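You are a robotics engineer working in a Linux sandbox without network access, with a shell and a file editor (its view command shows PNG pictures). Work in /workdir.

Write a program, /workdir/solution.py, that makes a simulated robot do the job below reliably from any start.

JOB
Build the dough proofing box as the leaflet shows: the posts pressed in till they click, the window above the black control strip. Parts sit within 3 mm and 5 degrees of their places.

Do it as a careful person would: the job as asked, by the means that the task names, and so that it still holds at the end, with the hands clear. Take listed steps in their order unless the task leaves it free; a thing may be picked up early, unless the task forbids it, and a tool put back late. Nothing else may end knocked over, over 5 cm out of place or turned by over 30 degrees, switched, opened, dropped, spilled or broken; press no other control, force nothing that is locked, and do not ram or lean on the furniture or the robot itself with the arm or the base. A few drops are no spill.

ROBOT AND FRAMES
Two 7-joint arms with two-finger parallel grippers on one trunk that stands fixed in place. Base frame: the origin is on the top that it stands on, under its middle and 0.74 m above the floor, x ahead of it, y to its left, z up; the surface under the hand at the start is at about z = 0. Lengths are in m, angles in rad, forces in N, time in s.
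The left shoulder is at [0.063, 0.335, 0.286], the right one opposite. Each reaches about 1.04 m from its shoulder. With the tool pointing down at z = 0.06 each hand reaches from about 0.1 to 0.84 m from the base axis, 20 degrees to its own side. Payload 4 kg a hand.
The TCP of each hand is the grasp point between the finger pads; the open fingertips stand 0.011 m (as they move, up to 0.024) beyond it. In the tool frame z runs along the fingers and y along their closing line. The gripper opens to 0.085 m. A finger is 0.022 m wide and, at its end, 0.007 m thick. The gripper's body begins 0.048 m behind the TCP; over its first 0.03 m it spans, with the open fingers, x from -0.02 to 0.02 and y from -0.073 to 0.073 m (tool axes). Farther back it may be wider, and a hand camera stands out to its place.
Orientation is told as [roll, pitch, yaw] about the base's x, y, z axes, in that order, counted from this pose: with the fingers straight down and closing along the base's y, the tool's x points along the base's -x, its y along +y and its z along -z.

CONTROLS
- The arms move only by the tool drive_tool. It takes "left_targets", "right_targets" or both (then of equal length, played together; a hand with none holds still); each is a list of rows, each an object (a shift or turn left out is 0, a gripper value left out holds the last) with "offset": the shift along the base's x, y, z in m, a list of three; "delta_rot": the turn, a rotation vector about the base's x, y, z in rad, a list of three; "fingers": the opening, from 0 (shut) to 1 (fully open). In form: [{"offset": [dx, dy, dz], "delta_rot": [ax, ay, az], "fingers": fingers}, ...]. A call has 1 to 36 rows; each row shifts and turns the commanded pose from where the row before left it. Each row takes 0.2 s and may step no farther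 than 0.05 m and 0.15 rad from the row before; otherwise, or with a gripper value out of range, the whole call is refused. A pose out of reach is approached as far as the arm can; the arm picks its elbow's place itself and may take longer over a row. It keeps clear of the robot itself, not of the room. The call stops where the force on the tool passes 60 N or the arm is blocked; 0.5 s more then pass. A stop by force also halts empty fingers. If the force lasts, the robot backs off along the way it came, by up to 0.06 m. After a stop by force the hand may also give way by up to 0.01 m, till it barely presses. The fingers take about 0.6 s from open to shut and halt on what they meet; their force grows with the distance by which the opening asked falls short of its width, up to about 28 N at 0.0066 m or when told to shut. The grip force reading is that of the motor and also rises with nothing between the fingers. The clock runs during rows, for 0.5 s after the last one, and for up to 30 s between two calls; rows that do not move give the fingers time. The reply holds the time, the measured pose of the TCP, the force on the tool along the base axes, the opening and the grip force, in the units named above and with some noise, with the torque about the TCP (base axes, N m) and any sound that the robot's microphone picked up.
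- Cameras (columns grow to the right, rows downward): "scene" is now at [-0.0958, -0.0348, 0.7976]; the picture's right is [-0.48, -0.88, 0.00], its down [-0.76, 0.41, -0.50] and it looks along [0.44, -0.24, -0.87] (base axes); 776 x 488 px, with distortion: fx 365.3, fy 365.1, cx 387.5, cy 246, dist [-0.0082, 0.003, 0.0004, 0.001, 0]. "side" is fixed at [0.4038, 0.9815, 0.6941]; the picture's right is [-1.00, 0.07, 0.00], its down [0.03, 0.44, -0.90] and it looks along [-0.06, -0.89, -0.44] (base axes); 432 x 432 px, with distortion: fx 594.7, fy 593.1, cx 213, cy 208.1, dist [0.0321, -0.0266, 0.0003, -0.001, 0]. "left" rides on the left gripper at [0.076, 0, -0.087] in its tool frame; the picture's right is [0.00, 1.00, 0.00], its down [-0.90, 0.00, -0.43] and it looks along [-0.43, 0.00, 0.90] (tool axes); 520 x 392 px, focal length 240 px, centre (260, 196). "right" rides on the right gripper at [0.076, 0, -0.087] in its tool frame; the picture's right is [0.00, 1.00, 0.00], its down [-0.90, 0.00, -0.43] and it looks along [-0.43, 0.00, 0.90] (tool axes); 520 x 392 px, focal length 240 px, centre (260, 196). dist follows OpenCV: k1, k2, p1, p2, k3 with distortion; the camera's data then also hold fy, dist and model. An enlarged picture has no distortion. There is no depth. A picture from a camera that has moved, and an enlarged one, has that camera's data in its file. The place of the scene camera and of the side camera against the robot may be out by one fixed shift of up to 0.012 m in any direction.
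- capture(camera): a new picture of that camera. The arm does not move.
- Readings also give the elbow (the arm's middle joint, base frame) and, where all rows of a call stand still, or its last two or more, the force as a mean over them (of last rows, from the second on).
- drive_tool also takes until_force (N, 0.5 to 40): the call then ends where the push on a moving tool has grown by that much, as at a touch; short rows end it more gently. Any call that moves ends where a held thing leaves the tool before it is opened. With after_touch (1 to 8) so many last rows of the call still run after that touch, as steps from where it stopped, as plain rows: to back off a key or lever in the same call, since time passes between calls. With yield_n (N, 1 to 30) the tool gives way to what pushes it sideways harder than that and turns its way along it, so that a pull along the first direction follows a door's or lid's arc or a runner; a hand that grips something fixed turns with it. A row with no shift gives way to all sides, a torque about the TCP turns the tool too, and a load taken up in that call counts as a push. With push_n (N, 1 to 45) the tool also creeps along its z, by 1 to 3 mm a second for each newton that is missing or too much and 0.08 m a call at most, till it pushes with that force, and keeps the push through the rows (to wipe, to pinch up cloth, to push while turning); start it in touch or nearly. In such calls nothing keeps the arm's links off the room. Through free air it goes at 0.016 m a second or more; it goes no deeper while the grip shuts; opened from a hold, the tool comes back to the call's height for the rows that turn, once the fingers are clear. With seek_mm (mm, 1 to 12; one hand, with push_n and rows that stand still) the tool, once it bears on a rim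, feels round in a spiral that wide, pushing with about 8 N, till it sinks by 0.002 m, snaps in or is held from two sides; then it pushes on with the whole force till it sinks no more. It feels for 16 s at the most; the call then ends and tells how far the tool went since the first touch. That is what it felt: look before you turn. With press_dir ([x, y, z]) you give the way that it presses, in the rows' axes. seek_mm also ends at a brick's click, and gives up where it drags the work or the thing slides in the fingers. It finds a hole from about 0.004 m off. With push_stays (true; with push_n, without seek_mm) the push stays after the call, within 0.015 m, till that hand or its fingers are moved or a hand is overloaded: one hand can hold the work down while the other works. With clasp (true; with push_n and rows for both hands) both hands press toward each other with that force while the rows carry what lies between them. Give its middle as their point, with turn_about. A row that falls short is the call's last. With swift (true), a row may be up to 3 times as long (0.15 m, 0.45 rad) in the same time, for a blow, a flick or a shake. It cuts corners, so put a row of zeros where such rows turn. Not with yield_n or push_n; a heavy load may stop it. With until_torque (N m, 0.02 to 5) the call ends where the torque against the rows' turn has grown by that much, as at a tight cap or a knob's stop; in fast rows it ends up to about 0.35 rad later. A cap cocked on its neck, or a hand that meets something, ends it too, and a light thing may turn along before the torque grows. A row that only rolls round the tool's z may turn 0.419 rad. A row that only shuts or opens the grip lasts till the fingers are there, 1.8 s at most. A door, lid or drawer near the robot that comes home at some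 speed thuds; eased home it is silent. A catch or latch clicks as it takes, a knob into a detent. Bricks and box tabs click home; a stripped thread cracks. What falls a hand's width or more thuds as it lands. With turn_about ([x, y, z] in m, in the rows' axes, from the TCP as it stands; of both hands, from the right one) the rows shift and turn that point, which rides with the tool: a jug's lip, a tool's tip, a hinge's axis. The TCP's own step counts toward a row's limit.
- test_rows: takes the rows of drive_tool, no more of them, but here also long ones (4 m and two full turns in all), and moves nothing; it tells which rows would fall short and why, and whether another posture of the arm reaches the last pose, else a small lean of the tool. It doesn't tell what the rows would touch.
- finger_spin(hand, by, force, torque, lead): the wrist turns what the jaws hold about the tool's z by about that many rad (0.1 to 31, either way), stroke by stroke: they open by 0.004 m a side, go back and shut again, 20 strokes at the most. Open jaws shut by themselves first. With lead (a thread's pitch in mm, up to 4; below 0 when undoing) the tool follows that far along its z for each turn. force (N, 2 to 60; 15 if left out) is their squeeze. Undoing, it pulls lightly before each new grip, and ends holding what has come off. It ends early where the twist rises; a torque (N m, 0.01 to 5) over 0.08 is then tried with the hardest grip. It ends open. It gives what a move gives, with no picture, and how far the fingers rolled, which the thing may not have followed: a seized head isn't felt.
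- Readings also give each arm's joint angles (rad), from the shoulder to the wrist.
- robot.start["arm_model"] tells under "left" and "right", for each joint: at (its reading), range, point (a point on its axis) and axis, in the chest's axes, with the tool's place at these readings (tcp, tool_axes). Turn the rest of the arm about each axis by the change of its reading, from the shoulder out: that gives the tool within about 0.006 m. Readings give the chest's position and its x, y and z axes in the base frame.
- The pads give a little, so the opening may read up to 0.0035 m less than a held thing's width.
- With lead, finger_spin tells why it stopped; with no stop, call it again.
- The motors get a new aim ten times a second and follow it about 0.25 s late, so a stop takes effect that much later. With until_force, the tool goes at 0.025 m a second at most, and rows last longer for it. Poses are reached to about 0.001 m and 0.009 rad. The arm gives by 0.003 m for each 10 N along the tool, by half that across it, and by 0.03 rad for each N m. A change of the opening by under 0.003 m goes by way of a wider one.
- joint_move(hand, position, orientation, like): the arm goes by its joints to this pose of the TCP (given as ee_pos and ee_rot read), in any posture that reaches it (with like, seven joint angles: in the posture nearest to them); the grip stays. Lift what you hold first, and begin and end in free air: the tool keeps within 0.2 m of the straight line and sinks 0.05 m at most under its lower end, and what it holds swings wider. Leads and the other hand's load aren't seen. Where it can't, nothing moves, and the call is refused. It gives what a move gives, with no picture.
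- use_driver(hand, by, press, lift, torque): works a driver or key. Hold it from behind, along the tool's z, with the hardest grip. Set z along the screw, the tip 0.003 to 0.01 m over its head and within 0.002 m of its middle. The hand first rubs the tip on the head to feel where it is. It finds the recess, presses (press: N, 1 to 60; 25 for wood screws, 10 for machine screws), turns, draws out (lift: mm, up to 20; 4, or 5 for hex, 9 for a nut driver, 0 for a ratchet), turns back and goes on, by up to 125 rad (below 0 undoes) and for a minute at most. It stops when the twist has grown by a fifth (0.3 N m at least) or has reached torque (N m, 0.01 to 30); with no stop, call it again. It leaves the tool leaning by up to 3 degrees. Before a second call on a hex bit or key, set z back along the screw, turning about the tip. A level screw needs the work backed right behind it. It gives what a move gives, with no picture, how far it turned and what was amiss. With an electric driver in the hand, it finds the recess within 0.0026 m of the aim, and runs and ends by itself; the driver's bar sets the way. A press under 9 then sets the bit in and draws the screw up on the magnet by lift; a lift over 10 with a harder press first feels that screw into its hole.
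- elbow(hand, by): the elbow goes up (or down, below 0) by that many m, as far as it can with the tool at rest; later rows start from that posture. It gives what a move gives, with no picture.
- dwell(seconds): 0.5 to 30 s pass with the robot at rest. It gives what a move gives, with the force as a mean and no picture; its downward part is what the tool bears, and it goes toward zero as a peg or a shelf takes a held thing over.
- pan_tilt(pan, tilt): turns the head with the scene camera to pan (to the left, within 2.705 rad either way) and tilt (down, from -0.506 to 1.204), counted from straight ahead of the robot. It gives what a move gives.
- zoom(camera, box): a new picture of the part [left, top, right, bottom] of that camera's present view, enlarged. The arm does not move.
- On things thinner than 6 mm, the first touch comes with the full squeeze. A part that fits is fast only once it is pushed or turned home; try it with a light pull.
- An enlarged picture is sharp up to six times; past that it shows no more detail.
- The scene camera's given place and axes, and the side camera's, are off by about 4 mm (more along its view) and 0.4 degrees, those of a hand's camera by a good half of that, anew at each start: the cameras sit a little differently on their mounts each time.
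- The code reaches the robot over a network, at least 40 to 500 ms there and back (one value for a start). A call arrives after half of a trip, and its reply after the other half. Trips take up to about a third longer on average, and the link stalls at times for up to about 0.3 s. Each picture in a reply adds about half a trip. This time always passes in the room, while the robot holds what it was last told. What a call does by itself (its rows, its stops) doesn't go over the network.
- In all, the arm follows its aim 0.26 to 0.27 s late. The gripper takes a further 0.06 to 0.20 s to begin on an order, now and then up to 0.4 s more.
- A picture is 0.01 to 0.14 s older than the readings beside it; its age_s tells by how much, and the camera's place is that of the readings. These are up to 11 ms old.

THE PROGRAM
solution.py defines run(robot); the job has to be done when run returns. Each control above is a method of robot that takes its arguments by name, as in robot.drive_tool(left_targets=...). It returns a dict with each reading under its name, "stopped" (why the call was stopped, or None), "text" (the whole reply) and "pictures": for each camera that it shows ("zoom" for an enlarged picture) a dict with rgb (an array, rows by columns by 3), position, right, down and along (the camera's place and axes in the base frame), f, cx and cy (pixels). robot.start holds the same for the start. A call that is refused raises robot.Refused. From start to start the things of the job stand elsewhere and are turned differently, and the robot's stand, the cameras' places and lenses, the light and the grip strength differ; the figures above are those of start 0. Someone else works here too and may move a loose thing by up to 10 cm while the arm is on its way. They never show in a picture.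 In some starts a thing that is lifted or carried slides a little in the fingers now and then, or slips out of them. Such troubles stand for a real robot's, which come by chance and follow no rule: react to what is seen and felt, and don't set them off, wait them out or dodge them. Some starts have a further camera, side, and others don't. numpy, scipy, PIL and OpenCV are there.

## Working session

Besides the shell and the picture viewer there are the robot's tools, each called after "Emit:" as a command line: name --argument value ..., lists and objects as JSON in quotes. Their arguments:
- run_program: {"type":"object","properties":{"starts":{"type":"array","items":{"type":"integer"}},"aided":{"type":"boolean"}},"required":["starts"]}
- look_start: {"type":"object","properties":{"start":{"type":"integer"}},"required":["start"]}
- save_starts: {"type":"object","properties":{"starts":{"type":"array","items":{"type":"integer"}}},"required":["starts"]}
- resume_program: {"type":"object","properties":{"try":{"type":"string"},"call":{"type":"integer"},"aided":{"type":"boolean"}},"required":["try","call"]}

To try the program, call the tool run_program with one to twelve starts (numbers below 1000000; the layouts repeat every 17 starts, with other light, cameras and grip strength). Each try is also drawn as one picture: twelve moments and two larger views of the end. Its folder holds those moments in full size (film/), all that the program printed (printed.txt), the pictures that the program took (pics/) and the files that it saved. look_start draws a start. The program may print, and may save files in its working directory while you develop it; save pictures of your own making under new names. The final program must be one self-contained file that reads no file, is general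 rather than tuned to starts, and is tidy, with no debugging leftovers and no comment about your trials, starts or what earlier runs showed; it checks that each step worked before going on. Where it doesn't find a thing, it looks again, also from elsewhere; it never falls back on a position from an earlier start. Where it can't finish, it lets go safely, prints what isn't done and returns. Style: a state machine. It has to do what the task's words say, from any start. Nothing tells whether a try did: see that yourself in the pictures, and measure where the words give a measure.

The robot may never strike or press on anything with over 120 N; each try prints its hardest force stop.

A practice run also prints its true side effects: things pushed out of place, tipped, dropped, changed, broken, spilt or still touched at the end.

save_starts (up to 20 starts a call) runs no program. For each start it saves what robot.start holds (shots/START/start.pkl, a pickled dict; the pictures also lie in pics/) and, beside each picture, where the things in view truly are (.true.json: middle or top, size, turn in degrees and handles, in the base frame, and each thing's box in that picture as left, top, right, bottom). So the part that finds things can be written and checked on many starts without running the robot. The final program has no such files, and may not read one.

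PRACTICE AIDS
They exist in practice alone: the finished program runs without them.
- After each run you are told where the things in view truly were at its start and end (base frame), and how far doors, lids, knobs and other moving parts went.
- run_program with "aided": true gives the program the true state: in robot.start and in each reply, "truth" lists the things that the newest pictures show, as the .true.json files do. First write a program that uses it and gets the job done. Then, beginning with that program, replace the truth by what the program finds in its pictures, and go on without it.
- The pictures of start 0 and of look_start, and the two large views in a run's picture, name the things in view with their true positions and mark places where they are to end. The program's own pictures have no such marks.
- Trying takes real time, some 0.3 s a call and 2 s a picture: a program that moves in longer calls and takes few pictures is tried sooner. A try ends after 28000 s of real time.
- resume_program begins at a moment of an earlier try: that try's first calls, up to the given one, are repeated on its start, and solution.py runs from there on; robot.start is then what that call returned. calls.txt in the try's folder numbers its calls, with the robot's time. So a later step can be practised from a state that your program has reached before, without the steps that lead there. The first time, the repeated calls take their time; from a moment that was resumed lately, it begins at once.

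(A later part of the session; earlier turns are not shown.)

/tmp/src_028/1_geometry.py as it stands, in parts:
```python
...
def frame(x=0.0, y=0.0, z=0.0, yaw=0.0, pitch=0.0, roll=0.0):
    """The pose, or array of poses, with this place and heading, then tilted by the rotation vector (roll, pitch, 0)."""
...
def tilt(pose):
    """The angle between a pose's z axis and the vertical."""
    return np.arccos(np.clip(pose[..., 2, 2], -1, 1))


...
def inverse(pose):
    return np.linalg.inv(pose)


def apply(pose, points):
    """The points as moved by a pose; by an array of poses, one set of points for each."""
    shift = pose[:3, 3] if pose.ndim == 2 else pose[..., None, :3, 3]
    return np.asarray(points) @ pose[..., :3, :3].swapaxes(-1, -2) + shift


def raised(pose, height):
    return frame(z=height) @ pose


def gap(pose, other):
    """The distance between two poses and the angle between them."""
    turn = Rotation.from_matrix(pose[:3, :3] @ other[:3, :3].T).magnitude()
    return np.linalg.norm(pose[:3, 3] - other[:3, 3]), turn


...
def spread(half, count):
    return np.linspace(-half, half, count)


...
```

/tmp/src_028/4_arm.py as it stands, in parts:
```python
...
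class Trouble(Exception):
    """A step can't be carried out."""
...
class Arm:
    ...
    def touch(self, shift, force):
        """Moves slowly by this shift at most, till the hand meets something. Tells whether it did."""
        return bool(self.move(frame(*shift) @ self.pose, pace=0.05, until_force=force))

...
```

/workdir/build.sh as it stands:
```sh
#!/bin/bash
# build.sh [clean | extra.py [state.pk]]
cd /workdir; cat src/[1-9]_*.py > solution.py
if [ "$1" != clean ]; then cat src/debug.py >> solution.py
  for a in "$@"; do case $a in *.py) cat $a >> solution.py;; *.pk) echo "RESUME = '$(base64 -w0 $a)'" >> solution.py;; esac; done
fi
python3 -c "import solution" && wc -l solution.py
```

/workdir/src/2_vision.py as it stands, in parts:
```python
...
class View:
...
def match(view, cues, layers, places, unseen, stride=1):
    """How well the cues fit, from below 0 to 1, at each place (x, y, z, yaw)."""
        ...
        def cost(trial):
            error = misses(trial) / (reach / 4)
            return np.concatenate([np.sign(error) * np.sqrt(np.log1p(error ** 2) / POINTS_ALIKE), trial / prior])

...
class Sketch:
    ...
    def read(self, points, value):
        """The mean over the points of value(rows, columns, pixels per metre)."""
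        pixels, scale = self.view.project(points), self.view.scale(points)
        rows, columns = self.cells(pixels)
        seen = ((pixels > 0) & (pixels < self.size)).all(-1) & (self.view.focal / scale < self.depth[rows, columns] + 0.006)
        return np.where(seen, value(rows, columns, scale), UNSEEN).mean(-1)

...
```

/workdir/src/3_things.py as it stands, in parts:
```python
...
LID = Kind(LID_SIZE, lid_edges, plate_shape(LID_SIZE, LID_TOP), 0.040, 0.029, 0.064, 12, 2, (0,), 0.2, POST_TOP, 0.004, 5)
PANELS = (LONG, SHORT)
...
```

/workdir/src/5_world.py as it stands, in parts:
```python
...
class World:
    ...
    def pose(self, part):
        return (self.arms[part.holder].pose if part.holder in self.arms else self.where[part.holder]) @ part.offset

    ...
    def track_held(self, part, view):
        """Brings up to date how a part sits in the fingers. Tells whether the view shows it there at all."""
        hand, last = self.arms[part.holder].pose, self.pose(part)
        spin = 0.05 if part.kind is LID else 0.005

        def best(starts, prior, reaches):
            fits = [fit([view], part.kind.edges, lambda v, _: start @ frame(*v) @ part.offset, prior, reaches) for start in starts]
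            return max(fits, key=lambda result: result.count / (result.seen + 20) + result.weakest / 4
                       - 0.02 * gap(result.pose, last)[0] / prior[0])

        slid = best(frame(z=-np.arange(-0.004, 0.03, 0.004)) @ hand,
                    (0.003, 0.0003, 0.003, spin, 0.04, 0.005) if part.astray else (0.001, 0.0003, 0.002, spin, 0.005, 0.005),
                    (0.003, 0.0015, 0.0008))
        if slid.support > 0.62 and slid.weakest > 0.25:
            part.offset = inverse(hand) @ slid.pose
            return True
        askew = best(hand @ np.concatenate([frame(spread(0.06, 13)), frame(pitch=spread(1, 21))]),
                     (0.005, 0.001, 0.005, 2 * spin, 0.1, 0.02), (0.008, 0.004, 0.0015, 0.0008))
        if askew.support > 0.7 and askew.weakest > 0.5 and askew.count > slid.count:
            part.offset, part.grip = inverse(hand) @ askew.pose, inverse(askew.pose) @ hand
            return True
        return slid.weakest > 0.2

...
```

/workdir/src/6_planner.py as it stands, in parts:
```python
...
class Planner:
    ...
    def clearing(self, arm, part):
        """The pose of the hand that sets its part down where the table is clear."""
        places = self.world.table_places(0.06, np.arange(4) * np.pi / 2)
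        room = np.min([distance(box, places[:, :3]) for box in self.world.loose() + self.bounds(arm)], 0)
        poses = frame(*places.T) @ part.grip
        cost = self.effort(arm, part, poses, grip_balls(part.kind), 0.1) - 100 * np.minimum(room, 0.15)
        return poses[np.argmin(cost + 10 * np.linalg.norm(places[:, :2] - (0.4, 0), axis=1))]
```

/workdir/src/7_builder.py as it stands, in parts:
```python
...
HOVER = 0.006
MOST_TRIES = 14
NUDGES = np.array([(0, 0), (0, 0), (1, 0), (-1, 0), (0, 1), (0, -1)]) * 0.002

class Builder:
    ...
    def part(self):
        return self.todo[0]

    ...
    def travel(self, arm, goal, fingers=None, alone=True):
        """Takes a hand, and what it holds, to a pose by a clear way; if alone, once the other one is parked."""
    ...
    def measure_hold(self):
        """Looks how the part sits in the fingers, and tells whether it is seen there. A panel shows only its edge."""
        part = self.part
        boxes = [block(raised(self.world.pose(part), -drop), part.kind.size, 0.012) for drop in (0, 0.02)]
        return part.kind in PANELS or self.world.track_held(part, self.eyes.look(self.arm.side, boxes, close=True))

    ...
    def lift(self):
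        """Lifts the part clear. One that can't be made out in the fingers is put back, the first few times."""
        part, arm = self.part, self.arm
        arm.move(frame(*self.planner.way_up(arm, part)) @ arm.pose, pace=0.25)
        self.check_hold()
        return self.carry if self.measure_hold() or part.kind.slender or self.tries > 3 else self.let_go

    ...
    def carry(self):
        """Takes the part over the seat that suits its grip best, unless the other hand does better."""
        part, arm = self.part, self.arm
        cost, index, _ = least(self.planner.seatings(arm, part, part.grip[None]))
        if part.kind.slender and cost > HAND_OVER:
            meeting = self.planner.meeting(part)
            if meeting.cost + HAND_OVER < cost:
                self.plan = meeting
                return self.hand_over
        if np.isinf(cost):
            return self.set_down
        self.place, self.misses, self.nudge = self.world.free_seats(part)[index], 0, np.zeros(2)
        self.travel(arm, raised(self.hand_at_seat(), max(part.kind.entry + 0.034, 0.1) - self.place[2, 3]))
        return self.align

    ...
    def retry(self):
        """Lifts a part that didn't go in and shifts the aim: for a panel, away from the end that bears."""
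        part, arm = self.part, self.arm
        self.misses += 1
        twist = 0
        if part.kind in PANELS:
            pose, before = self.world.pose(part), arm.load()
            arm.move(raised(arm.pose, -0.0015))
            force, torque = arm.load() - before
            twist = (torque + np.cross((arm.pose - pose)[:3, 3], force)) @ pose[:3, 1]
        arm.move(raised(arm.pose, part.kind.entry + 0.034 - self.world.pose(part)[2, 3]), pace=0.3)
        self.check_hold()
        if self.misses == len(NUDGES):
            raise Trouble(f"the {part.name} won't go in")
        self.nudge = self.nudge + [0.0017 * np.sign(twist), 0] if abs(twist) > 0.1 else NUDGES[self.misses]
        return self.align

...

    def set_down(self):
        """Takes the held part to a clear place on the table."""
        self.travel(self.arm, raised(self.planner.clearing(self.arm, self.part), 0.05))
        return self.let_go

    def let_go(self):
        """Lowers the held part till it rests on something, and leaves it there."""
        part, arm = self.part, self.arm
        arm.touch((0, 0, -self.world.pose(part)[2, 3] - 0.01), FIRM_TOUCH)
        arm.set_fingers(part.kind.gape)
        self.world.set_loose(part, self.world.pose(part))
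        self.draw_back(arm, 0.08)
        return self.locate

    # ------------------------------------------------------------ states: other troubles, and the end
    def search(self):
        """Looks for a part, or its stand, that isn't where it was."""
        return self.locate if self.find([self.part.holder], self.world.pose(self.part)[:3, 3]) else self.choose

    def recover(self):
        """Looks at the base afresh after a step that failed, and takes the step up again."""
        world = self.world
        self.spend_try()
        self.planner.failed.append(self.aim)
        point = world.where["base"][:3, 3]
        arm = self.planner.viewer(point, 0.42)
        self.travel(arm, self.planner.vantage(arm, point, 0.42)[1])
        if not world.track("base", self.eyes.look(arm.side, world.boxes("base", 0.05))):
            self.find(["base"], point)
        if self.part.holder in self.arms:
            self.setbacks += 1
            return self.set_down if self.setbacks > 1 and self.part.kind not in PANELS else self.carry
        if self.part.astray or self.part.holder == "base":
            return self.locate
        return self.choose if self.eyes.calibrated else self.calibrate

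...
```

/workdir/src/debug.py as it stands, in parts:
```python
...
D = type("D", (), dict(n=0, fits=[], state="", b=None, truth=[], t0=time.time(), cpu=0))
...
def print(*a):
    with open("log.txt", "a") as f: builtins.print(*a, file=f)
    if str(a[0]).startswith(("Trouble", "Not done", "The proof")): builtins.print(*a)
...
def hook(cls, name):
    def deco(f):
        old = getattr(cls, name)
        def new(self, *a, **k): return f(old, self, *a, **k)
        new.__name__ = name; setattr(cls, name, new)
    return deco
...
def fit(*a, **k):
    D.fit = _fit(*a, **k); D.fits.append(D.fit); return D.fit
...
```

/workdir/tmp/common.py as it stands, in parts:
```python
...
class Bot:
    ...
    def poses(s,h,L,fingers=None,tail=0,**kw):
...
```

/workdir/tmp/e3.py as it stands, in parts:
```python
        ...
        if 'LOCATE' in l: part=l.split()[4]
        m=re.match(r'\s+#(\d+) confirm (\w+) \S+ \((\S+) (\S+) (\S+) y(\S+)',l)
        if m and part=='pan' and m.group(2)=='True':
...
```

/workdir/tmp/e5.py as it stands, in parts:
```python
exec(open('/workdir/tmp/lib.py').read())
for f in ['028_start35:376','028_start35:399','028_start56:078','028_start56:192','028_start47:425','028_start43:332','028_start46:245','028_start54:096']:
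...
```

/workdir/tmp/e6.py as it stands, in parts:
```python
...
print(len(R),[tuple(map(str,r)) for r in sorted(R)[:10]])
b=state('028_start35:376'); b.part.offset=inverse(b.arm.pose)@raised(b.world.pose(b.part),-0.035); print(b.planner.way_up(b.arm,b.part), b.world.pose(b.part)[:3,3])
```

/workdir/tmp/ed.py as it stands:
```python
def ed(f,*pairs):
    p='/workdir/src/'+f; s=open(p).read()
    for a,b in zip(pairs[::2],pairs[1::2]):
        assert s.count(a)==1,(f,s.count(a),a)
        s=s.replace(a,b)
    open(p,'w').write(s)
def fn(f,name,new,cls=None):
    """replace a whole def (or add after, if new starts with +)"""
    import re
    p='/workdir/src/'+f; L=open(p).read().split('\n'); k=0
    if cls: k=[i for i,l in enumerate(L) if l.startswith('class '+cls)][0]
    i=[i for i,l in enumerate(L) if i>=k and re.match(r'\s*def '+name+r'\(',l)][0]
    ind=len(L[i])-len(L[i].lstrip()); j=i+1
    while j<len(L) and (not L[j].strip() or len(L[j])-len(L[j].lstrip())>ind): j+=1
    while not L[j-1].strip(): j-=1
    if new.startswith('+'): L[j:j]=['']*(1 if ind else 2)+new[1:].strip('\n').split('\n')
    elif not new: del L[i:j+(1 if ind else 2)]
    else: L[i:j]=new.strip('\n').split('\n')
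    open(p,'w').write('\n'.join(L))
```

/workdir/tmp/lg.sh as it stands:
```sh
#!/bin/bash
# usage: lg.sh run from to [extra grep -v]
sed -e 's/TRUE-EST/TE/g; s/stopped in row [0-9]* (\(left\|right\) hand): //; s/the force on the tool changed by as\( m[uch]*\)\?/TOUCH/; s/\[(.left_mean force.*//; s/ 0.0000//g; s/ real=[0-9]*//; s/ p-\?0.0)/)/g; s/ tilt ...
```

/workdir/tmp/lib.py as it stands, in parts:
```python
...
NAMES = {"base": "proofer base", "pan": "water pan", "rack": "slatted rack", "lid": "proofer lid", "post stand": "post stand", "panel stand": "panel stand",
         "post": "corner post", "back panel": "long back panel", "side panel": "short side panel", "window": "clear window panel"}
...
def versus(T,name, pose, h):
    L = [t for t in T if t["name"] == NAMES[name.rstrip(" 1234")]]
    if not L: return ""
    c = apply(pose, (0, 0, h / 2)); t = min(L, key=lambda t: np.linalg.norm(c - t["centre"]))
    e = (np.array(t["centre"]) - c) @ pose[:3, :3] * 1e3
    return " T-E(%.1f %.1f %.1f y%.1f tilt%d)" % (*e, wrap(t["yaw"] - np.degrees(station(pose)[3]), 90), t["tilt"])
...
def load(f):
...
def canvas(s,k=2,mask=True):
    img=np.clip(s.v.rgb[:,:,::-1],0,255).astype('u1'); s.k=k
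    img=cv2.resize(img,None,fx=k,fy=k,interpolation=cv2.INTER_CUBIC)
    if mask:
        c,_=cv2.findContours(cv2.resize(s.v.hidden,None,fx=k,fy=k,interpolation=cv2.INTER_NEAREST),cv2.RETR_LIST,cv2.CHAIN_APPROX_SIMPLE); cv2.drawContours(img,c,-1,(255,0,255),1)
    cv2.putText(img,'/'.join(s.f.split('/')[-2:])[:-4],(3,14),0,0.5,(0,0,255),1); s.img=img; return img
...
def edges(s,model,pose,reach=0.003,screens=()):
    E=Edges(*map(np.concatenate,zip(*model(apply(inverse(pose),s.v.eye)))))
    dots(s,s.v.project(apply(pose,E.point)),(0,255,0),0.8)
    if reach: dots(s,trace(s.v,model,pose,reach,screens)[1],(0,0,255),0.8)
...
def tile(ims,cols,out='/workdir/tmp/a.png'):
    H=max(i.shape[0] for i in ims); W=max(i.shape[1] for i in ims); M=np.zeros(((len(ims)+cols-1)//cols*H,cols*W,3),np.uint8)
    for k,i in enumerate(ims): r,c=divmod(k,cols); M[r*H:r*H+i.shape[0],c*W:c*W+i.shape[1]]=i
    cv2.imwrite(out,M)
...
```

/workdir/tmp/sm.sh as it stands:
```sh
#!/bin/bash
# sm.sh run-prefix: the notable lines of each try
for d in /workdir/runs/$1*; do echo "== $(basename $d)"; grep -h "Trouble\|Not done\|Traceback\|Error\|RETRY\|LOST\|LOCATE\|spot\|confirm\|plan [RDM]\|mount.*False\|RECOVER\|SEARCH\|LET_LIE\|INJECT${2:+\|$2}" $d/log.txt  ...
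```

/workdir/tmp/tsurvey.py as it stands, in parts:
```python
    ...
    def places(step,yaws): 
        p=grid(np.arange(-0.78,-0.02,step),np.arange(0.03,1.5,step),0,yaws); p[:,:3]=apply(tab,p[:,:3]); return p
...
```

```bash
cd /workdir; ls runs/029_start35/film | head -30 | tr '\n' ' '; tmp/sm.sh 029 'WIDE\|UNSEEN\|SET_DOWN\|LET_GO\|0.15 '; grep -h "  tamp" runs/029*/log.txt | awk '{printf "%s ", $3}'
```

```text
00_0s.png 01_21s.png 02_75s.png 03_101s.png 04_128s.png 05_162s.png 06_237s.png 07_299s.png 08_374s.png 09_464s.png 10_638s.png 11_722s.png == 029_start35
Trouble: the rack has left the fingers
#79 LOST rack
#80 LOCATE rack
 #95 spot (0.562 -0.358 0.015 y-135.4 p0.1) TE(1.0 -0.1 -0.4 y0.4 tilt0) (0.577 -0.344 0.015 y44.6 p0.2) TE(-21.4 0.1 -0.6 y0.4 tilt0)
 #110 confirm True 1.00/1211 (0.562 -0.358 0.014 y-135.4 p0.1) tilt 0 TE(0.9 -0.2 0.7 y0.4 tilt0) 
 #201 hold 0.98 WIDE nominal TE(-1.4 1.0 3.0 y-0.2 tilt0) fit TE(-1.4 1.0 3.0 y-0.2 tilt0) p0.0
 #204 hold 0.93 WIDE nominal TE(-0.3 1.4 7.4 y0.4 tilt4) fit TE(-0.3 1.4 7.4 y0.4 tilt4) p-0.0
== 029_start46
 mount left base False 0.74/555 [0. 0. 0. 0. 0. 0.] TE(-1.5 -2.1 0.5 y-0.8 tilt0)
 mount left lid False 0.74/555 [0. 0. 0. 0. 0. 0.] TE(0.8 0.2 0.0 y0.1 tilt0)
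 #99 measure base 1.00/15 w1.00 [ 0. 0.1 -0. -0.2] TE(0.0 -0.6 0.5 y-0.4 tilt0)
 #203 hold 0.92 WIDE nominal TE(-1.2 0.2 -18.0 y-0.0 tilt1) fit TE(-1.2 0.2 -18.0 y-0.0 tilt1) p0.0
== 029_start56
== 029_start57
 #20 find base 0.025 0.81 (0.236 -0.001 0.000 y179.8) TE(3.8 -1.5 0.5 y0.2 tilt0)
 #20 find base 0.025 0.86 (0.235 -0.001 0.000 y179.7) TE(2.2 -1.5 0.5 y0.3 tilt0)
#248 RETRY side panel 1
== 029_start58
== 029_start59
 #43 find pan 0.15 0.63 (0.351 -0.520 0.000 y171.8) TE(-0.5 1.1 0.0 y-1.8 tilt0)
Trouble: the back panel has left the fingers
#212 LOST back panel
#213 LOCATE back panel
 #228 spot (0.298 0.232 0.078 y-123.4 p-0.1 r25) TE(1.3 0.3 -0.3 y0.4 tilt25)
 #244 confirm True 0.87/650 (0.298 0.232 0.078 y-123.5 p-0.1 r25) tilt 25 TE(1.1 0.2 -0.2 y0.5 tilt25) 
 plan Meeting right cost 3.91 grip(0.000 0.000 0.106 y180.0) giver_pose(0.533 0.128 0.305 y47.6 p14.1 r-61) 
 #308 r (0.316 -0.041 0.216 y82.0) F [0.4, -0.6, -0.4] T [0.06, 0.01, -0.02] op 0.004 
 #391 l (0.271 -0.333 0.041 y-78.7 p-8.8) F [0.1, -0.1, -0.1] T [0.0, 0.0, 0.06] op 0.029 [('left_mean force', [-0.05, -0.24, 0.0]), ('right_mean force', [0.13, 0.09, -0.05])]
#402 RETRY lid
 #406 l (0.221 -0.031 0.196 y-100.8 p-8.2) F [0.2, -0.5, -1.3] T [-0.02, -0.04, 0.0] op 0.029 
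== 029_start60
 #96 r (0.465 0.021 0.133 y86.7 p-0.4) F [0.2, 0.1, 0.6] T [-0.03, 0.01, -0.03] op 0.040 
== 029_start61
-0.0 0.1 -0.0 0.0 0.3 0.2 1.1 1.0 0.1 -0.1 -0.3 -0.1 0.4 0.5 0.5 0.2 0.0 0.0 0.5 0.6 0.3 0.1 0.1 0.1 -0.0 -0.0 -0.3 0.3 -0.2 0.3 0.1 -0.0 
```

```bash
cd /workdir && cat > tmp/e7.py <<'E'
exec(open('/workdir/tmp/lib.py').read())
ims=[]
for f in sys.argv[1:]:
    s=load(f); part=s.part; hand=s.b.arms[part.holder].pose; print(f)
    R=[]
    for drop in np.arange(-0.012,0.03,0.004):
        r=fit([s.v],part.kind.edges,lambda v,_: frame(z=-drop)@hand@frame(*v)@part.offset,(0.001,0.0003,0.002,0.005,0.005,0.005),(0.003,0.0015,0.0008)); R.append(r)
        print('  %.0f %.2f w%.2f %d/%d'%(drop*1e3,r.support,r.weakest,r.count,r.seen),versus(s.T,part.name,r.pose,0.135))
    canvas(s,1.3,True); edges(s,part.kind.edges,s.w.pose(part),0); ims.append(s.img)
tile(ims,3)
E
python3 tmp/e7.py 029_start35:201 029_start35:204 029_start46:203; bash tmp/lg.sh 029_start35 196 215 | cut -c1-130;  bash tmp/lg.sh 029_start46 200 215 | cut -c1-130
```

```text
029_start35:201
  -12 0.51 w0.19 33/65  T-E(-1.0 0.9 -11.1 y-0.2 tilt0)
  -8 0.50 w0.33 34/68  T-E(-1.4 0.8 -6.7 y-0.2 tilt0)
  -4 0.53 w0.33 36/68  T-E(-0.6 0.8 -5.9 y-0.2 tilt0)
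  0 0.50 w0.33 35/70  T-E(-0.9 0.8 -0.3 y-0.2 tilt0)
  4 0.44 w0.22 32/72  T-E(-0.7 0.8 4.9 y-0.2 tilt0)
  8 0.44 w0.26 33/75  T-E(-1.1 0.8 9.0 y-0.1 tilt0)
  12 0.55 w0.51 44/80  T-E(-3.4 0.5 13.5 y-0.2 tilt0)
  16 0.54 w0.47 43/80  T-E(-2.8 0.5 15.6 y-0.2 tilt0)
  20 0.60 w0.53 49/82  T-E(-1.6 0.7 21.6 y-0.2 tilt0)
  24 0.62 w0.56 51/82  T-E(-1.1 0.8 22.5 y-0.2 tilt0)
  28 0.61 w0.61 51/84  T-E(-0.3 0.8 27.1 y-0.2 tilt0)
029_start35:204
  -12 0.65 w0.25 44/68  T-E(-0.4 1.2 -12.1 y0.4 tilt4)
  -8 0.65 w0.25 45/69  T-E(0.5 1.3 -9.4 y0.4 tilt4)
  -4 0.39 w0.04 28/71  T-E(-0.7 1.2 -3.7 y0.4 tilt4)
  0 0.48 w0.37 35/73  T-E(-1.1 1.1 2.5 y0.4 tilt4)
  4 0.47 w0.26 34/73  T-E(-0.7 1.1 3.3 y0.4 tilt4)
  8 0.44 w0.19 33/75  T-E(-0.7 1.1 7.9 y0.4 tilt4)
  12 0.47 w0.26 36/77  T-E(-0.8 1.1 12.7 y0.4 tilt4)
  16 0.40 w0.07 31/78  T-E(-0.7 1.1 15.2 y0.4 tilt4)
  20 0.40 w0.07 32/81  T-E(-0.8 1.1 20.1 y0.4 tilt4)
  24 0.43 w0.15 36/83  T-E(-1.0 1.1 25.0 y0.4 tilt4)
  28 0.41 w0.11 35/85  T-E(-0.9 1.1 27.8 y0.4 tilt4)
029_start46:203
  -12 0.85 w0.61 60/71  T-E(0.6 0.2 -25.2 y0.0 tilt1)
  -8 0.85 w0.61 62/73  T-E(-0.3 0.1 -23.1 y0.0 tilt1)
  -4 0.64 w0.04 47/74  T-E(-0.2 0.1 -19.0 y0.0 tilt1)
  0 0.63 w0.04 48/76  T-E(-0.1 0.1 -15.1 y0.0 tilt1)
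  4 0.38 w0.19 30/79  T-E(2.0 0.3 -10.2 y0.0 tilt1)
  8 0.70 w0.30 56/80  T-E(0.6 0.1 -5.9 y0.0 tilt1)
  12 0.51 w0.46 43/84  T-E(2.1 0.4 -1.1 y0.0 tilt1)
  16 0.52 w0.46 44/84  T-E(2.2 0.4 -1.1 y0.0 tilt1)
  20 0.77 w0.59 66/86  T-E(0.5 0.1 3.9 y0.1 tilt1)
  24 0.67 w0.37 58/86  T-E(0.5 0.1 7.0 y0.0 tilt1)
  28 0.68 w0.41 61/90  T-E(0.8 0.2 11.4 y0.0 tilt1)
 #199 l (0.4420 0.2641 0.1330 y-74.8 p0.1) F [0.8, 0.0, 0.3] T [0.0, -0.03, -0.02] op 0.0201 
#199 t=353 LIFT post 3
 #201 hold 0.98 WIDE nominal TE(-1.4 1.0 3.0 y-0.2) fit TE(-1.4 1.0 3.0 y-0.2) p0.0
#201 t=355 CARRY post 3
 seat (-0.0950 0.0700 0.0140 y180.0) hand (0.3180 -0.1704 0.2260 y-53.3 p4.5)
#202 t=365 ALIGN post 3
 #203 measure base 0.93/113 w0.78 [0.5 0.2 0.3 0.4] TE(0.2 -1.2 0.2 y0.1)
 #204 hold 0.93 WIDE nominal TE(-0.3 1.4 7.4 y0.4 tilt4) fit TE(-0.3 1.4 7.4 y0.4 tilt4) p-0.0
 #206 l (0.3154 -0.1644 0.1745 y-52.9 p-1.2) F [0.4, -0.2, 0.5] T [0.02, 0.01, 0.01] op 0.0201 
 #210 l (0.3145 -0.1641 0.1605 y-53.0 p-1.1) F [0.4, -0.1, -0.6] T [-0.01, -0.03, -0.01] op 0.0201 
 #211 l (0.3143 -0.1642 0.1451 y-53.0 p-1.0) F [-0.1, 1.5, -0.8] T [0.1, -0.03, 0.0] op 0.0201 
 over seat -4.1 False
#211 t=384 PRESS post 3
 #212 l (0.3153 -0.1661 0.1421 y-53.0 p-1.5) F [-0.3, 2.7, 11.3] T [0.3, -0.06, -0.02] op 0.0201 [('heard', 'snap')]
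 over seat -7.1 True
 #213 l (0.3154 -0.1662 0.1420 y-53.0 p-1.5) F [0.1, 0.5, -0.2] T [-0.01, 0.01, 0.03] op 0.0402 
 #215 measure base 0.94/237 w0.87 [-0.1 0.3 0. -1.3] TE(0.2 -1.5 0.5 y0.2)
 #215 find base 0.025 0.66 (0.3101 -0.0449 y126.9) TE(-4.0 -1.8 0.5 y0.1)
 #215 measure base 0.94/227 w0.84 [-4.3 -0.3 0.1 -1.4] TE(0.2 -1.5 0.4 y0.2)
 placed post 3 TE(-0.8 0.8 0.5 y0.2) fit 0.94/227 [-4.3 -0.3 0.1 -1.4]
 plan Fetch left cost 0.17 grip(0.0000 0.1250 y0.0) 
#215 t=391 APPROACH post 4
 #201 r (0.4607 -0.1970 0.1353 y91.0 p17.4) F [0.0, 0.2, -0.2] T [0.02, -0.02, -0.03] op 0.0202 
#201 t=418 LIFT post 4
 #203 hold 0.92 WIDE nominal TE(-1.2 0.2 -18.0 y-0.0 tilt1) fit TE(-1.2 0.2 -18.0 y-0.0 tilt1) p0.0
#203 t=420 CARRY post 4
 seat (0.0950 -0.0700 0.0140 y0.0) hand (0.2008 -0.4056 0.2245 y-38.7 p15.4)
#204 t=432 ALIGN post 4
 #205 measure base 0.92/131 w0.85 [ 0.4 -0.2 -0. 0.4] TE(-0.2 -0.6 0.5 y0.4)
 #206 hold 0.90 nominal TE(-1.9 -0.2 -17.6 y-0.3 tilt1) fit TE(-1.6 -0.9 -14.6 y-0.3 tilt1) p-0.1
 #208 r (0.1984 -0.4031 0.1696 y-38.2 p15.5) F [-2.3, 1.0, 0.4] T [0.19, 0.26, 0.0] op 0.0202 
 #212 r (0.2004 -0.4036 0.1571 y-38.4 p14.9) F [-1.2, 0.9, -3.0] T [0.03, 0.13, -0.02] op 0.0202 TOUCH [('heard', 'snap')]
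 over seat 14.7 True
#212 t=446 PRESS post 4
 over seat 14.7 True
 #213 r (0.2009 -0.4038 0.1572 y-38.4 p14.9) F [-0.2, 0.5, 0.0] T [0.0, -0.01, 0.01] op 0.0399 
 #215 measure base 0.94/213 w0.88 [-0.3 0.1 -0.3 -2.4] TE(0.2 -0.7 0.8 y-0.4)
 #215 find base 0.025 0.54 NO
 placed post 4 TE(-0.3 -1.1 0.5 y0.6) fit 0.94/213 [-0.3 0.1 -0.3 -2.4]
 plan Fetch right cost 0.11 grip(0.0000 0.1060 y180.0) 
#215 t=450 APPROACH back panel
```

View /workdir/tmp/a.png

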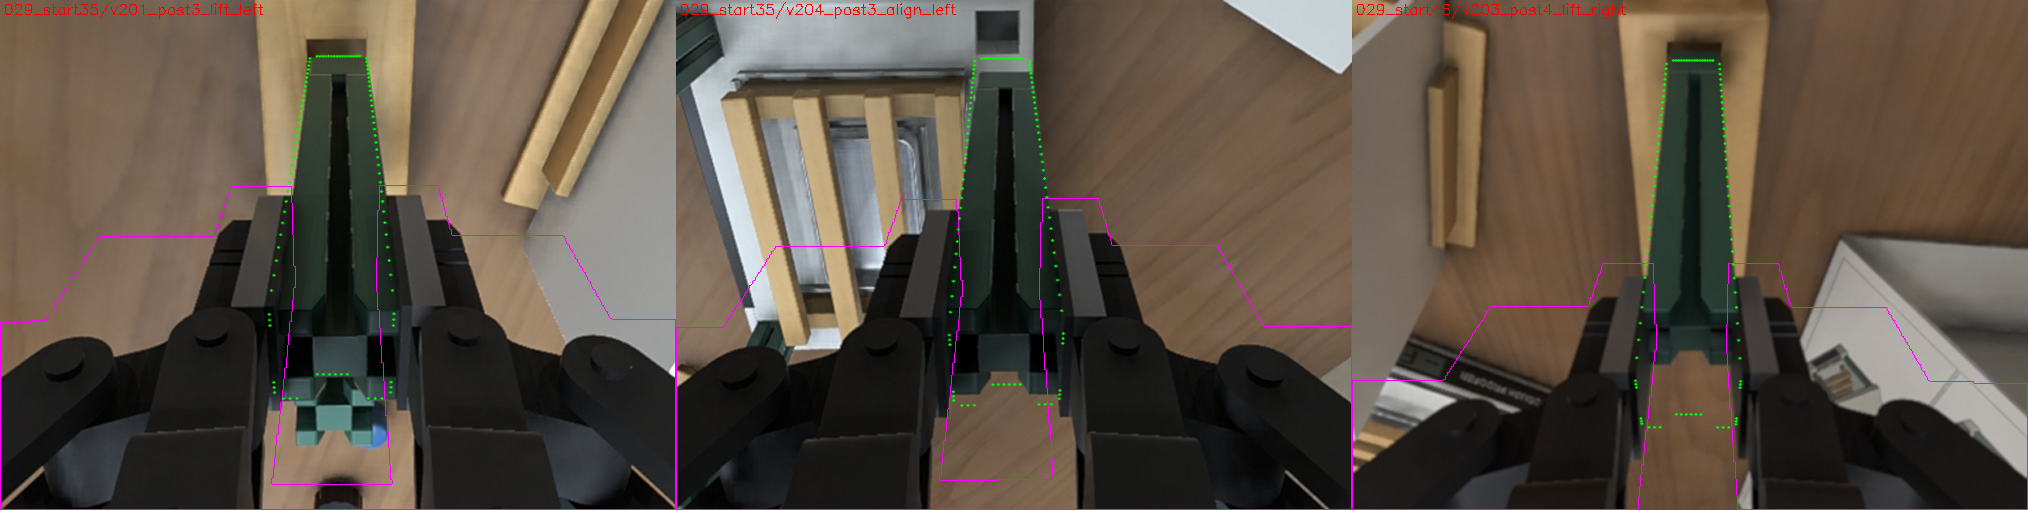

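```bash
cd /workdir && python3 - <<'E'
exec(open('tmp/ed.py').read())
fn('5_world.py','track_held','''
    def track_held(self, part, view):
        """Brings up to date how a part sits in the fingers. Tells whether the view shows it there at all."""
        hand, last = self.arms[part.holder].pose, self.pose(part)
        spin = 0.05 if part.kind is LID else 0.005

        def fits(starts, prior, reaches):
            return [fit([view], part.kind.edges, lambda v, _: start @ frame(*v) @ part.offset, prior, reaches) for start in starts]

        prior = (0.003, 0.0003, 0.003, spin, 0.04, 0.005) if part.astray else (0.001, 0.0003, 0.002, spin, 0.005, 0.005)
        slid = max(fits(frame(z=-np.arange(-0.004, 0.03, 0.004)) @ hand, prior, (0.003, 0.0015, 0.0008)),
                   key=lambda result: result.support + 0.1 * result.weakest - 6 * gap(result.pose, last)[0])
        if slid.support > 0.68 and slid.weakest > 0.25:
            part.offset = inverse(hand) @ slid.pose
            return True
        if not part.kind.slender:
            askew = max(fits(hand @ np.concatenate([frame(spread(0.06, 13)), frame(pitch=spread(1, 21))]),
                             (0.005, 0.001, 0.005, 2 * spin, 0.1, 0.02), (0.008, 0.004, 0.0015, 0.0008)),
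                        key=lambda result: result.count * result.support * result.weakest)
            if askew.support > max(0.7, slid.support) + 0.05 and askew.weakest > 0.6 and askew.count > slid.count:
                part.offset, part.grip = inverse(hand) @ askew.pose, inverse(askew.pose) @ hand
                return True
        return slid.weakest > 0.2
''')
E
cat > tmp/e8.py <<'E'
exec(open('/workdir/tmp/lib.py').read())
from multiprocessing import Pool
def one(f):
    s=load(f); w=s.w; p=s.part
    if not s.d['close'] or p.kind in PANELS: return
    p.grip=g=inverse(p.offset); r=w.track_held(p,s.v); q=w.pose(p)
    t=min([t for t in s.T if t['name']==NAMES[p.name.rstrip(' 1234')]] or [None],key=lambda t: t and np.linalg.norm(apply(q,(0,0,p.kind.size[2]/2))-t['centre']))
    if not t: return
    e=(np.array(t['centre'])-apply(q,(0,0,p.kind.size[2]/2)))*1e3
    if not r or p.grip is not g or np.hypot(*e[:2])>2.4 or abs(e[2])>3 or abs(t['tilt']-np.degrees(tilt(q)))>1.6: print(f.split('runs/')[1][:-4],r,'wide' if p.grip is not g else '',e.round(1),t['tilt'],round(np.degrees(tilt(q)),1),flush=True)
F=sorted(glob.glob('/workdir/runs/02[89]*/v*_lift_*.pkl')+glob.glob('/workdir/runs/028*/v*_align_*.pkl'))
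F=[f for f in F if not('028_start56' in f and 'rack' in f and 'v078' not in f or '028_start35' in f and 'lid_al' in f)]
Pool(2).map(one,F); print(len(F))
E
OMP_NUM_THREADS=1 python3 tmp/e8.py
```

```text
028_start35/v145_post1_lift_right True  [ -0.6  -0.8 -21.1] 1 0.2
028_start35/v169_post2_lift_left True  [0.2 0.8 4.9] 0 0.2
028_start35/v194_post3_lift_left True  [ 0.1  2.2 22.6] 0 0.2
028_start35/v376_lid_lift_right False  [ 0.6 -0.3  0.4] 7 0.1
028_start43/v332_lid_align_right True wide [ 1.   1.1 -1.2] 3 3.5
028_start46/v245_pan_lift_right True wide [-1.8  1.4 -0.5] 6 6.1
028_start46/v248_pan_align_right True wide [-1.3  1.7 -0.4] 4 3.1
028_start46/v334_pan_lift_right True wide [-3.6  2.  -0.5] 2 1.9
028_start46/v337_pan_align_right True wide [-3.   2.  -0.2] 4 3.8
028_start54/v099_pan_align_right True wide [-0.1  0.9  0.3] 3 2.6
028_start56/v078_rack_lift_right True wide [-6.7 -2.3  0.3] 0 0.3
029_start35/v176_post2_lift_left True  [0.5 0.7 5. ] 0 0.2
029_start57/v129_post2_lift_left True  [-0.3  0.1  5.1] 0 0.3
029_start46/v203_post4_lift_right True  [ 0.2 -0.6  3.9] 1 0.2
029_start56/v108_post1_lift_left True  [  0.3   0.3 -17.2] 0 0.3
467
```

```bash
cd /workdir && python3 - <<'E'
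exec(open('tmp/ed.py').read())
ed('7_builder.py','return self.carry if self.measure_hold() or part.kind.slender or self.tries > 3 else self.let_go','return self.carry if part.kind.slender or self.measure_hold() or self.tries > 3 else self.let_go',
'"""Lifts the part clear. One that can\'t be made out in the fingers is put back, the first few times."""','"""Lifts the part clear. A flat one that can\'t be made out in the fingers is put back, the first few times."""')
exec(open('/workdir/tmp/lib.py').read())
s=load('028_start35:376'); part=s.part; hand=s.b.arms[part.holder].pose
R=[fit([s.v], part.kind.edges, lambda v, _: start @ frame(*v) @ part.offset,(0.005, 0.001, 0.005, .1, 0.1, 0.02), (0.008, 0.004, 0.0015, 0.0008)) for start in hand @ np.concatenate([frame(spread(0.06, 13)), frame(pitch=spread(1, 21))])]
for r in sorted(R,key=lambda r:-r.count*r.support*r.weakest)[:4]: print('%.2f w%.2f %d/%d'%(r.support,r.weakest,r.count,r.seen),np.degrees(tilt(r.pose)))
print(fit([s.v], part.kind.edges, lambda v, _: hand @ frame(*v) @ part.offset,(0.001, 0.0003, 0.002, .05, 0.005, 0.005), (0.003, 0.0015, 0.0008))[2:])
E
bash tmp/lg.sh 029_start57 238 256 | cut -c1-130; bash tmp/lg.sh 029_start59 394 412 | cut -c1-130; bash tmp/lg.sh 029_start46 5 40 | grep -v " r (" | cut -c1-130 | head -30
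```

```text
0.88 w0.53 58/66 7.1615918867101325
0.88 w0.53 58/66 7.152557856714949
0.74 w0.65 48/65 5.301554519808039
0.74 w0.65 48/65 5.301554519808039
(np.float64(0.09523809523809523), np.float64(0.07142857142857142), np.int64(6), np.int64(63))
 #238 hold 0.00 nominal TE(-1.8 0.4 -0.2 y-0.3) fit TE(-1.5 0.4 -0.3 y-0.3) p-0.1
#238 t=423 CARRY side panel 1
 seat (-0.0950 0.0340 y90.0) hand (0.3296 -0.0163 0.2911 y-90.5 p8.5)
#239 t=429 ALIGN side panel 1
 #240 measure base 0.95/263 w0.90 [ 0.1 0.3 -0.1 0.8] TE(0.6 0.2 0.6 y-0.5)
 #241 hold 0.00 nominal TE(-0.4 -0.3 -5.1 y0.4 tilt3) fit TE(-0.1 -0.3 -5.2 y0.4 tilt3) p-0.1
 #243 l (0.3272 -0.0161 0.2618 y-90.4 p8.5) F [-0.3, 0.4, -1.4] T [0.01, -0.01, 0.02] op 0.0044 
 #247 l (0.3285 -0.0152 0.2563 y-90.2 p8.6) F [-1.6, -0.3, 0.6] T [-0.01, 0.08, 0.02] op 0.0044 TOUCH 
 #248 hold 0.00 nominal TE(-0.2 0.3 -5.4 y0.2 tilt3) fit TE(0.1 0.3 -5.4 y0.2 tilt3) p-0.1
 over seat 115.2 False
#248 t=438 RETRY side panel 1
 nudge [-1.7 0. ] aim error [0.7716 0.611 ]
#252 t=444 ALIGN side panel 1
 #253 measure base 0.93/254 w0.85 [ 0.3 -0. -0. -0. ] TE(0.3 0.2 0.5 y-0.5)
 #254 hold 0.00 nominal TE(-0.6 0.1 -5.9 y0.2 tilt3) fit TE(-0.3 0.1 -5.9 y0.2 tilt3) p-0.1
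 #256 l (0.3276 -0.0136 0.2618 y-90.3 p8.6) F [1.2, 0.3, 0.0] T [0.01, -0.01, -0.01] op 0.0044 
#394 t=744 ALIGN lid
 #395 hold 1.00 nominal TE(-0.2 0.9 -0.1 y0.3) fit TE(-0.3 1.5 -0.5 y0.1) p-0.2
 #397 l (0.2221 -0.0290 0.1963 y-98.4 p-8.5) F [0.5, -0.2, -1.6] T [-0.02, 0.01, -0.02] op 0.0297 
 #401 l (0.2219 -0.0295 0.1897 y-98.8 p-8.5) F [0.5, 0.1, -1.8] T [0.04, -0.02, 0.01] op 0.0297 TOUCH 
 #402 hold 0.89 nominal TE(0.2 -1.5 -0.5 y2.8 tilt1) fit TE(0.3 1.4 -1.2 y0.2 tilt1) p-0.2
 over seat 8.2 False
#402 t=754 RETRY lid
 nudge [0. 0.] aim error [ 0.5837 -3.0226]
#403 t=756 ALIGN lid
 #404 hold 1.00 nominal TE(-0.2 -1.4 -0.6 y2.3 tilt1) fit TE(-0.2 1.6 -1.1 y-0.3 tilt1) p-0.3
 #406 l (0.2217 -0.0315 0.1962 y-100.8 p-8.2) F [0.2, -0.5, -1.3] T [-0.02, -0.04, 0.0] op 0.0297 
 #410 l (0.2213 -0.0331 0.1826 y-100.7 p-8.0) F [-0.6, -0.1, -0.4] T [-0.04, -0.14, 0.02] op 0.0297 
 #411 l (0.2211 -0.0331 0.1829 y-100.7 p-7.9) F [-0.4, 0.0, -1.6] T [0.0, 0.0, 0.0] op 0.0297 TOUCH 
 over seat 1.2 False
 #412 l (0.2215 -0.0340 0.1828 y-100.7 p-7.9) F [-0.1, -0.1, 0.4] T [-0.03, 0.03, 0.04] op 0.0644 
 placed lid TE(-0.0 1.3 0.0 y0.1) fit 1.00/116 [ 0. -0.2 0. -1.3]
 #6 find base None 0.56 (0.2332 -0.5159 y-38.2) TE(-0.4 -3.1 0.5 y-0.8)
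 #6 find post stand None 0.86 (0.4656 -0.2740 y-88.3)
 #6 find panel stand None 0.71 (0.2700 -0.2322 y-108.4)
 #6 find lid None 0.44 NO
 #6 find rack None 0.70 (0.5578 -0.8435 y-76.9) TE(12.0 -3.6 0.0 y-1.1)
 #6 find pan None 0.48 NO
 #8 find lid None 0.68 (0.2407 -0.8225 y-161.1) TE(0.8 0.2 0.0 y0.1)
 #8 find pan None 0.71 (0.3142 -1.0443 y-91.2) TE(-0.2 -2.2 0.0 y3.2)
#8 t=30 CALIBRATE pan
 #25 measure base 0.72/115 w0.52 [-1. -0.9 -6.1 -0.2] TE(0.6 -2.1 6.6 y-0.8)
 #25 find base 0.025 0.65 (0.2302 -0.5129 y141.8) TE(-3.8 3.6 0.5 y-0.8)
 #25 measure base 1.00/159 w1.00 [-3.2 1.2 -5.9 0.1] TE(-0.6 2.3 6.4 y-0.8)
 #25 measure base 1.00/163 w1.00 [-0.1 0.2 -5.9 0.8] TE(-0.5 2.1 6.4 y-0.9)
 #25 find base 0.025 0.68 (0.2310 -0.5108 y141.8) TE(-4.4 5.7 0.5 y-0.8)
 #25 measure base 1.00/163 w1.00 [-3.9 3.5 -5.9 0.8] TE(-0.5 2.1 6.4 y-0.9)
 #25 measure base 1.00/164 w1.00 [-0.6 -0.2 -6.5 0.1] TE(0.1 2.3 7.0 y-0.9)
 #25 find base 0.025 0.69 (0.2309 -0.5110 y141.9) TE(-4.4 5.4 0.5 y-0.9)
 #25 measure base 1.00/164 w1.00 [-4.5 3.1 -6.5 0.1] TE(0.1 2.3 7.0 y-0.9)
 #25 measure base 1.00/165 w1.00 [-0.3 -0.3 -6.6 -1.2] TE(0.4 2.6 7.1 y-0.8)
 #25 find base 0.025 0.67 (0.2295 -0.5112 y141.9) TE(-5.3 4.4 0.5 y-0.9)
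 #25 measure base 1.00/165 w1.00 [-5.7 1.8 -6.6 -1.2] TE(0.4 2.6 7.1 y-0.8)
 #25 measure base 1.00/174 w1.00 [-1.1 0.5 -6.8 0.2] TE(1.5 2.1 7.3 y-0.8)
 #25 find base 0.025 0.60 (0.2359 -0.5132 y143.2) TE(1.1 6.8 0.5 y-2.2)
 #25 measure base 1.00/174 w1.00 [ -0.4 4.7 -6.8 -24.7] TE(1.5 2.1 7.3 y-0.8)
 mount left base False 0.74/555 [0. 0. 0. 0. 0. 0.] TE(-1.5 -2.1 0.5 y-0.8)
 mount left lid False 0.74/555 [0. 0. 0. 0. 0. 0.] TE(0.8 0.2 0.0 y0.1)
```

```bash
cd /workdir && python3 - <<'E'
exec(open('tmp/ed.py').read())
ed('5_world.py','askew.weakest > 0.6','askew.weakest > 0.5')
ed('6_planner.py','''        return poses[np.argmin(cost + 10 * np.linalg.norm(places[:, :2] - (0.4, 0), axis=1))]''',
'''        if np.isinf(cost.min()):
            raise Trouble(f"there is no place to set the {part.name} down")
        return poses[np.argmin(cost + 10 * np.linalg.norm(places[:, :2] - (0.4, 0), axis=1))]''')
fn('7_builder.py','set_down','''
    def set_down(self):
        """Takes a part that is held badly to a clear place on the table."""
        self.setbacks = 0
        self.travel(self.arm, raised(self.planner.clearing(self.arm, self.part), 0.05))
        return self.square_up if self.part.kind in PANELS else self.let_go

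    def square_up(self):
        """Presses a panel's lower edge on the table, which turns it straight between the fingers."""
        part, arm = self.part, self.arm
        if arm.touch((0, 0, -0.06), 14):
            part.offset = inverse(arm.pose) @ raised(self.world.pose(part), -self.world.pose(part)[2, 3])
        return self.lift
''')
ed('7_builder.py','''        if np.isinf(cost):
            return self.set_down
''','''        if np.isinf(cost):
            raise Trouble(f"the {arm.side} arm can't take the {part.name} to its seat")
''','''            raise Trouble(f"the {part.name} won't go in")
''','''            self.setbacks = MOST_SETBACKS
            raise Trouble(f"the {part.name} won't go in")
''','return self.set_down if self.setbacks > 1 and self.part.kind not in PANELS else self.carry','return self.set_down if self.setbacks > MOST_SETBACKS else self.carry',
'MOST_TRIES = 14\n','MOST_TRIES, MOST_SETBACKS = 14, 2\n')
import glob,re
for d in sorted(glob.glob('runs/0[12]*')):
    try: L=open(d+'/log.txt').read().split('\n')
    except: continue
    st=''
    for i,l in enumerate(L):
        m=re.match(r'#\d+ t=(\S+) (?:real=\S+ )?(\w+) (.*)',l)
        if m: st=m.group(2); t0=m.group(1)
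        if 'left the' in l and '#' in l[:8]:
            z=re.search(r'\((\S+) (\S+) (\S+) ',l); nxt=[x for x in L[i:i+80] if 'confirm True' in x]
            t1=[re.match(r'#\d+ t=(\S+)',x).group(1) for x in L[i:i+5] if re.match(r'#\d+ t=',x)]
            print(d[5:].replace('_start',':'),st,[x for x in L[:i] if re.match(r'#\d+ t=',x)][-1].split(st)[1],'z',z.group(3)[:5],'dt',t1 and int(t1[0])-int(t0),re.search(r'tilt \d+',nxt[0]).group(0) if nxt else '')
E
grep -h -A1 "Trouble.*left the" runs/02[89]*/log.txt | head -0; grep -h -B1 "Trouble.*left the" runs/02[89]*/log.txt | grep -v "^--" | cut -c1-200 | head -6
```

```text
010:5 GRIP  pan z 0.062 dt 9 
010:5 CARRY  pan z 0.124 dt 4 
011:2 CARRY  window z 0.286 dt 3 
011:9 CARRY  pan z 0.102 dt 3 
012:41 CARRY  post 3 z 0.209 dt 4 
012:45 CARRY  rack z 0.141 dt 3 
012:45 GRIP  rack z 0.075 dt 10 
012:45 GRIP  rack z 0.074 dt 10 
012:46 CARRY  pan z 0.105 dt 4 
012:46 CARRY  pan z 0.112 dt 6 
012:46 CARRY  window z 0.275 dt 5 
013:43 CARRY  rack z 0.153 dt 5 
013:54 CARRY  post 3 z 0.217 dt 7 
013:55 CARRY  pan z 0.116 dt 4 
      #51 r (0.3127 -0.5420 0.0560 y78.2 p-0.2) F [0.6, -1.8, -0.6] T [-0.02, -0.02, 0.01] op 0.0 stopped in row 7 (right hand): the held thing left the tool; the comma 
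Trouble: the pan has left the fingers
      #384 r (0.3548 -0.5231 0.2237 y-41.6 p0.2) F [0.2, 0.0, -0.7] T [0.04, 0.02, -0.01] op 0.0002 stopped in row 14 (right hand): the held thing left the tool; the comm [('heard', 'thud')]
Trouble: the post 1 has left the fingers
      #246 l (0.3195 0.2061 0.2625 y-94.6 p-0.4) F [-0.3, 0.3, 0.8] T [-0.03, -0.04, -0.04] op 0.0 stopped in row 8 (left hand): the held thing left the tool; the comman 
Trouble: the back panel has left the fingersTraceback (most recent call last):
  File "<stdin>", line 41, in <module>
IndexError: list index out of range
```

```bash
cd /workdir && cat > tmp/inj.py <<'E'

DROPS = None
@hook(Link, "call")
def _(old, self, control, **a):
    global DROPS, RNG
    if DROPS is None:
        RNG = np.random.default_rng(int(np.asarray(self.robot.start["pictures"]["scene"]["rgb"]).sum()) % 99991 if self.robot.start.get("pictures") else 1)
        DROPS = [["post 1", "post 2", "post 3", "post 4"][RNG.integers(4)], ["back panel", "side panel 1", "side panel 2", "window"][RNG.integers(4)]]
    b = D.b
    if control == "drive_tool" and D.state == "carry" and b.part.name in DROPS and b.arm.side + "_targets" in a:
        key = b.arm.side + "_targets"; rows = a[key]
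        if len(rows) > 6:
            DROPS.remove(b.part.name); k = int(RNG.integers(4, min(len(rows), 17)))
            print("INJECT", b.part.name, k, "of", len(rows))
            old(self, control, **{key: rows[:k] + [{"fingers": 0.5}, {}, {}]})
            r = old(self, control, **{key: [{"fingers": 0.0}]}); r["stopped"] = "injected"
            return r
    return old(self, control, **a)
E
./build.sh tmp/inj.py
```

```text
2449 solution.py
```

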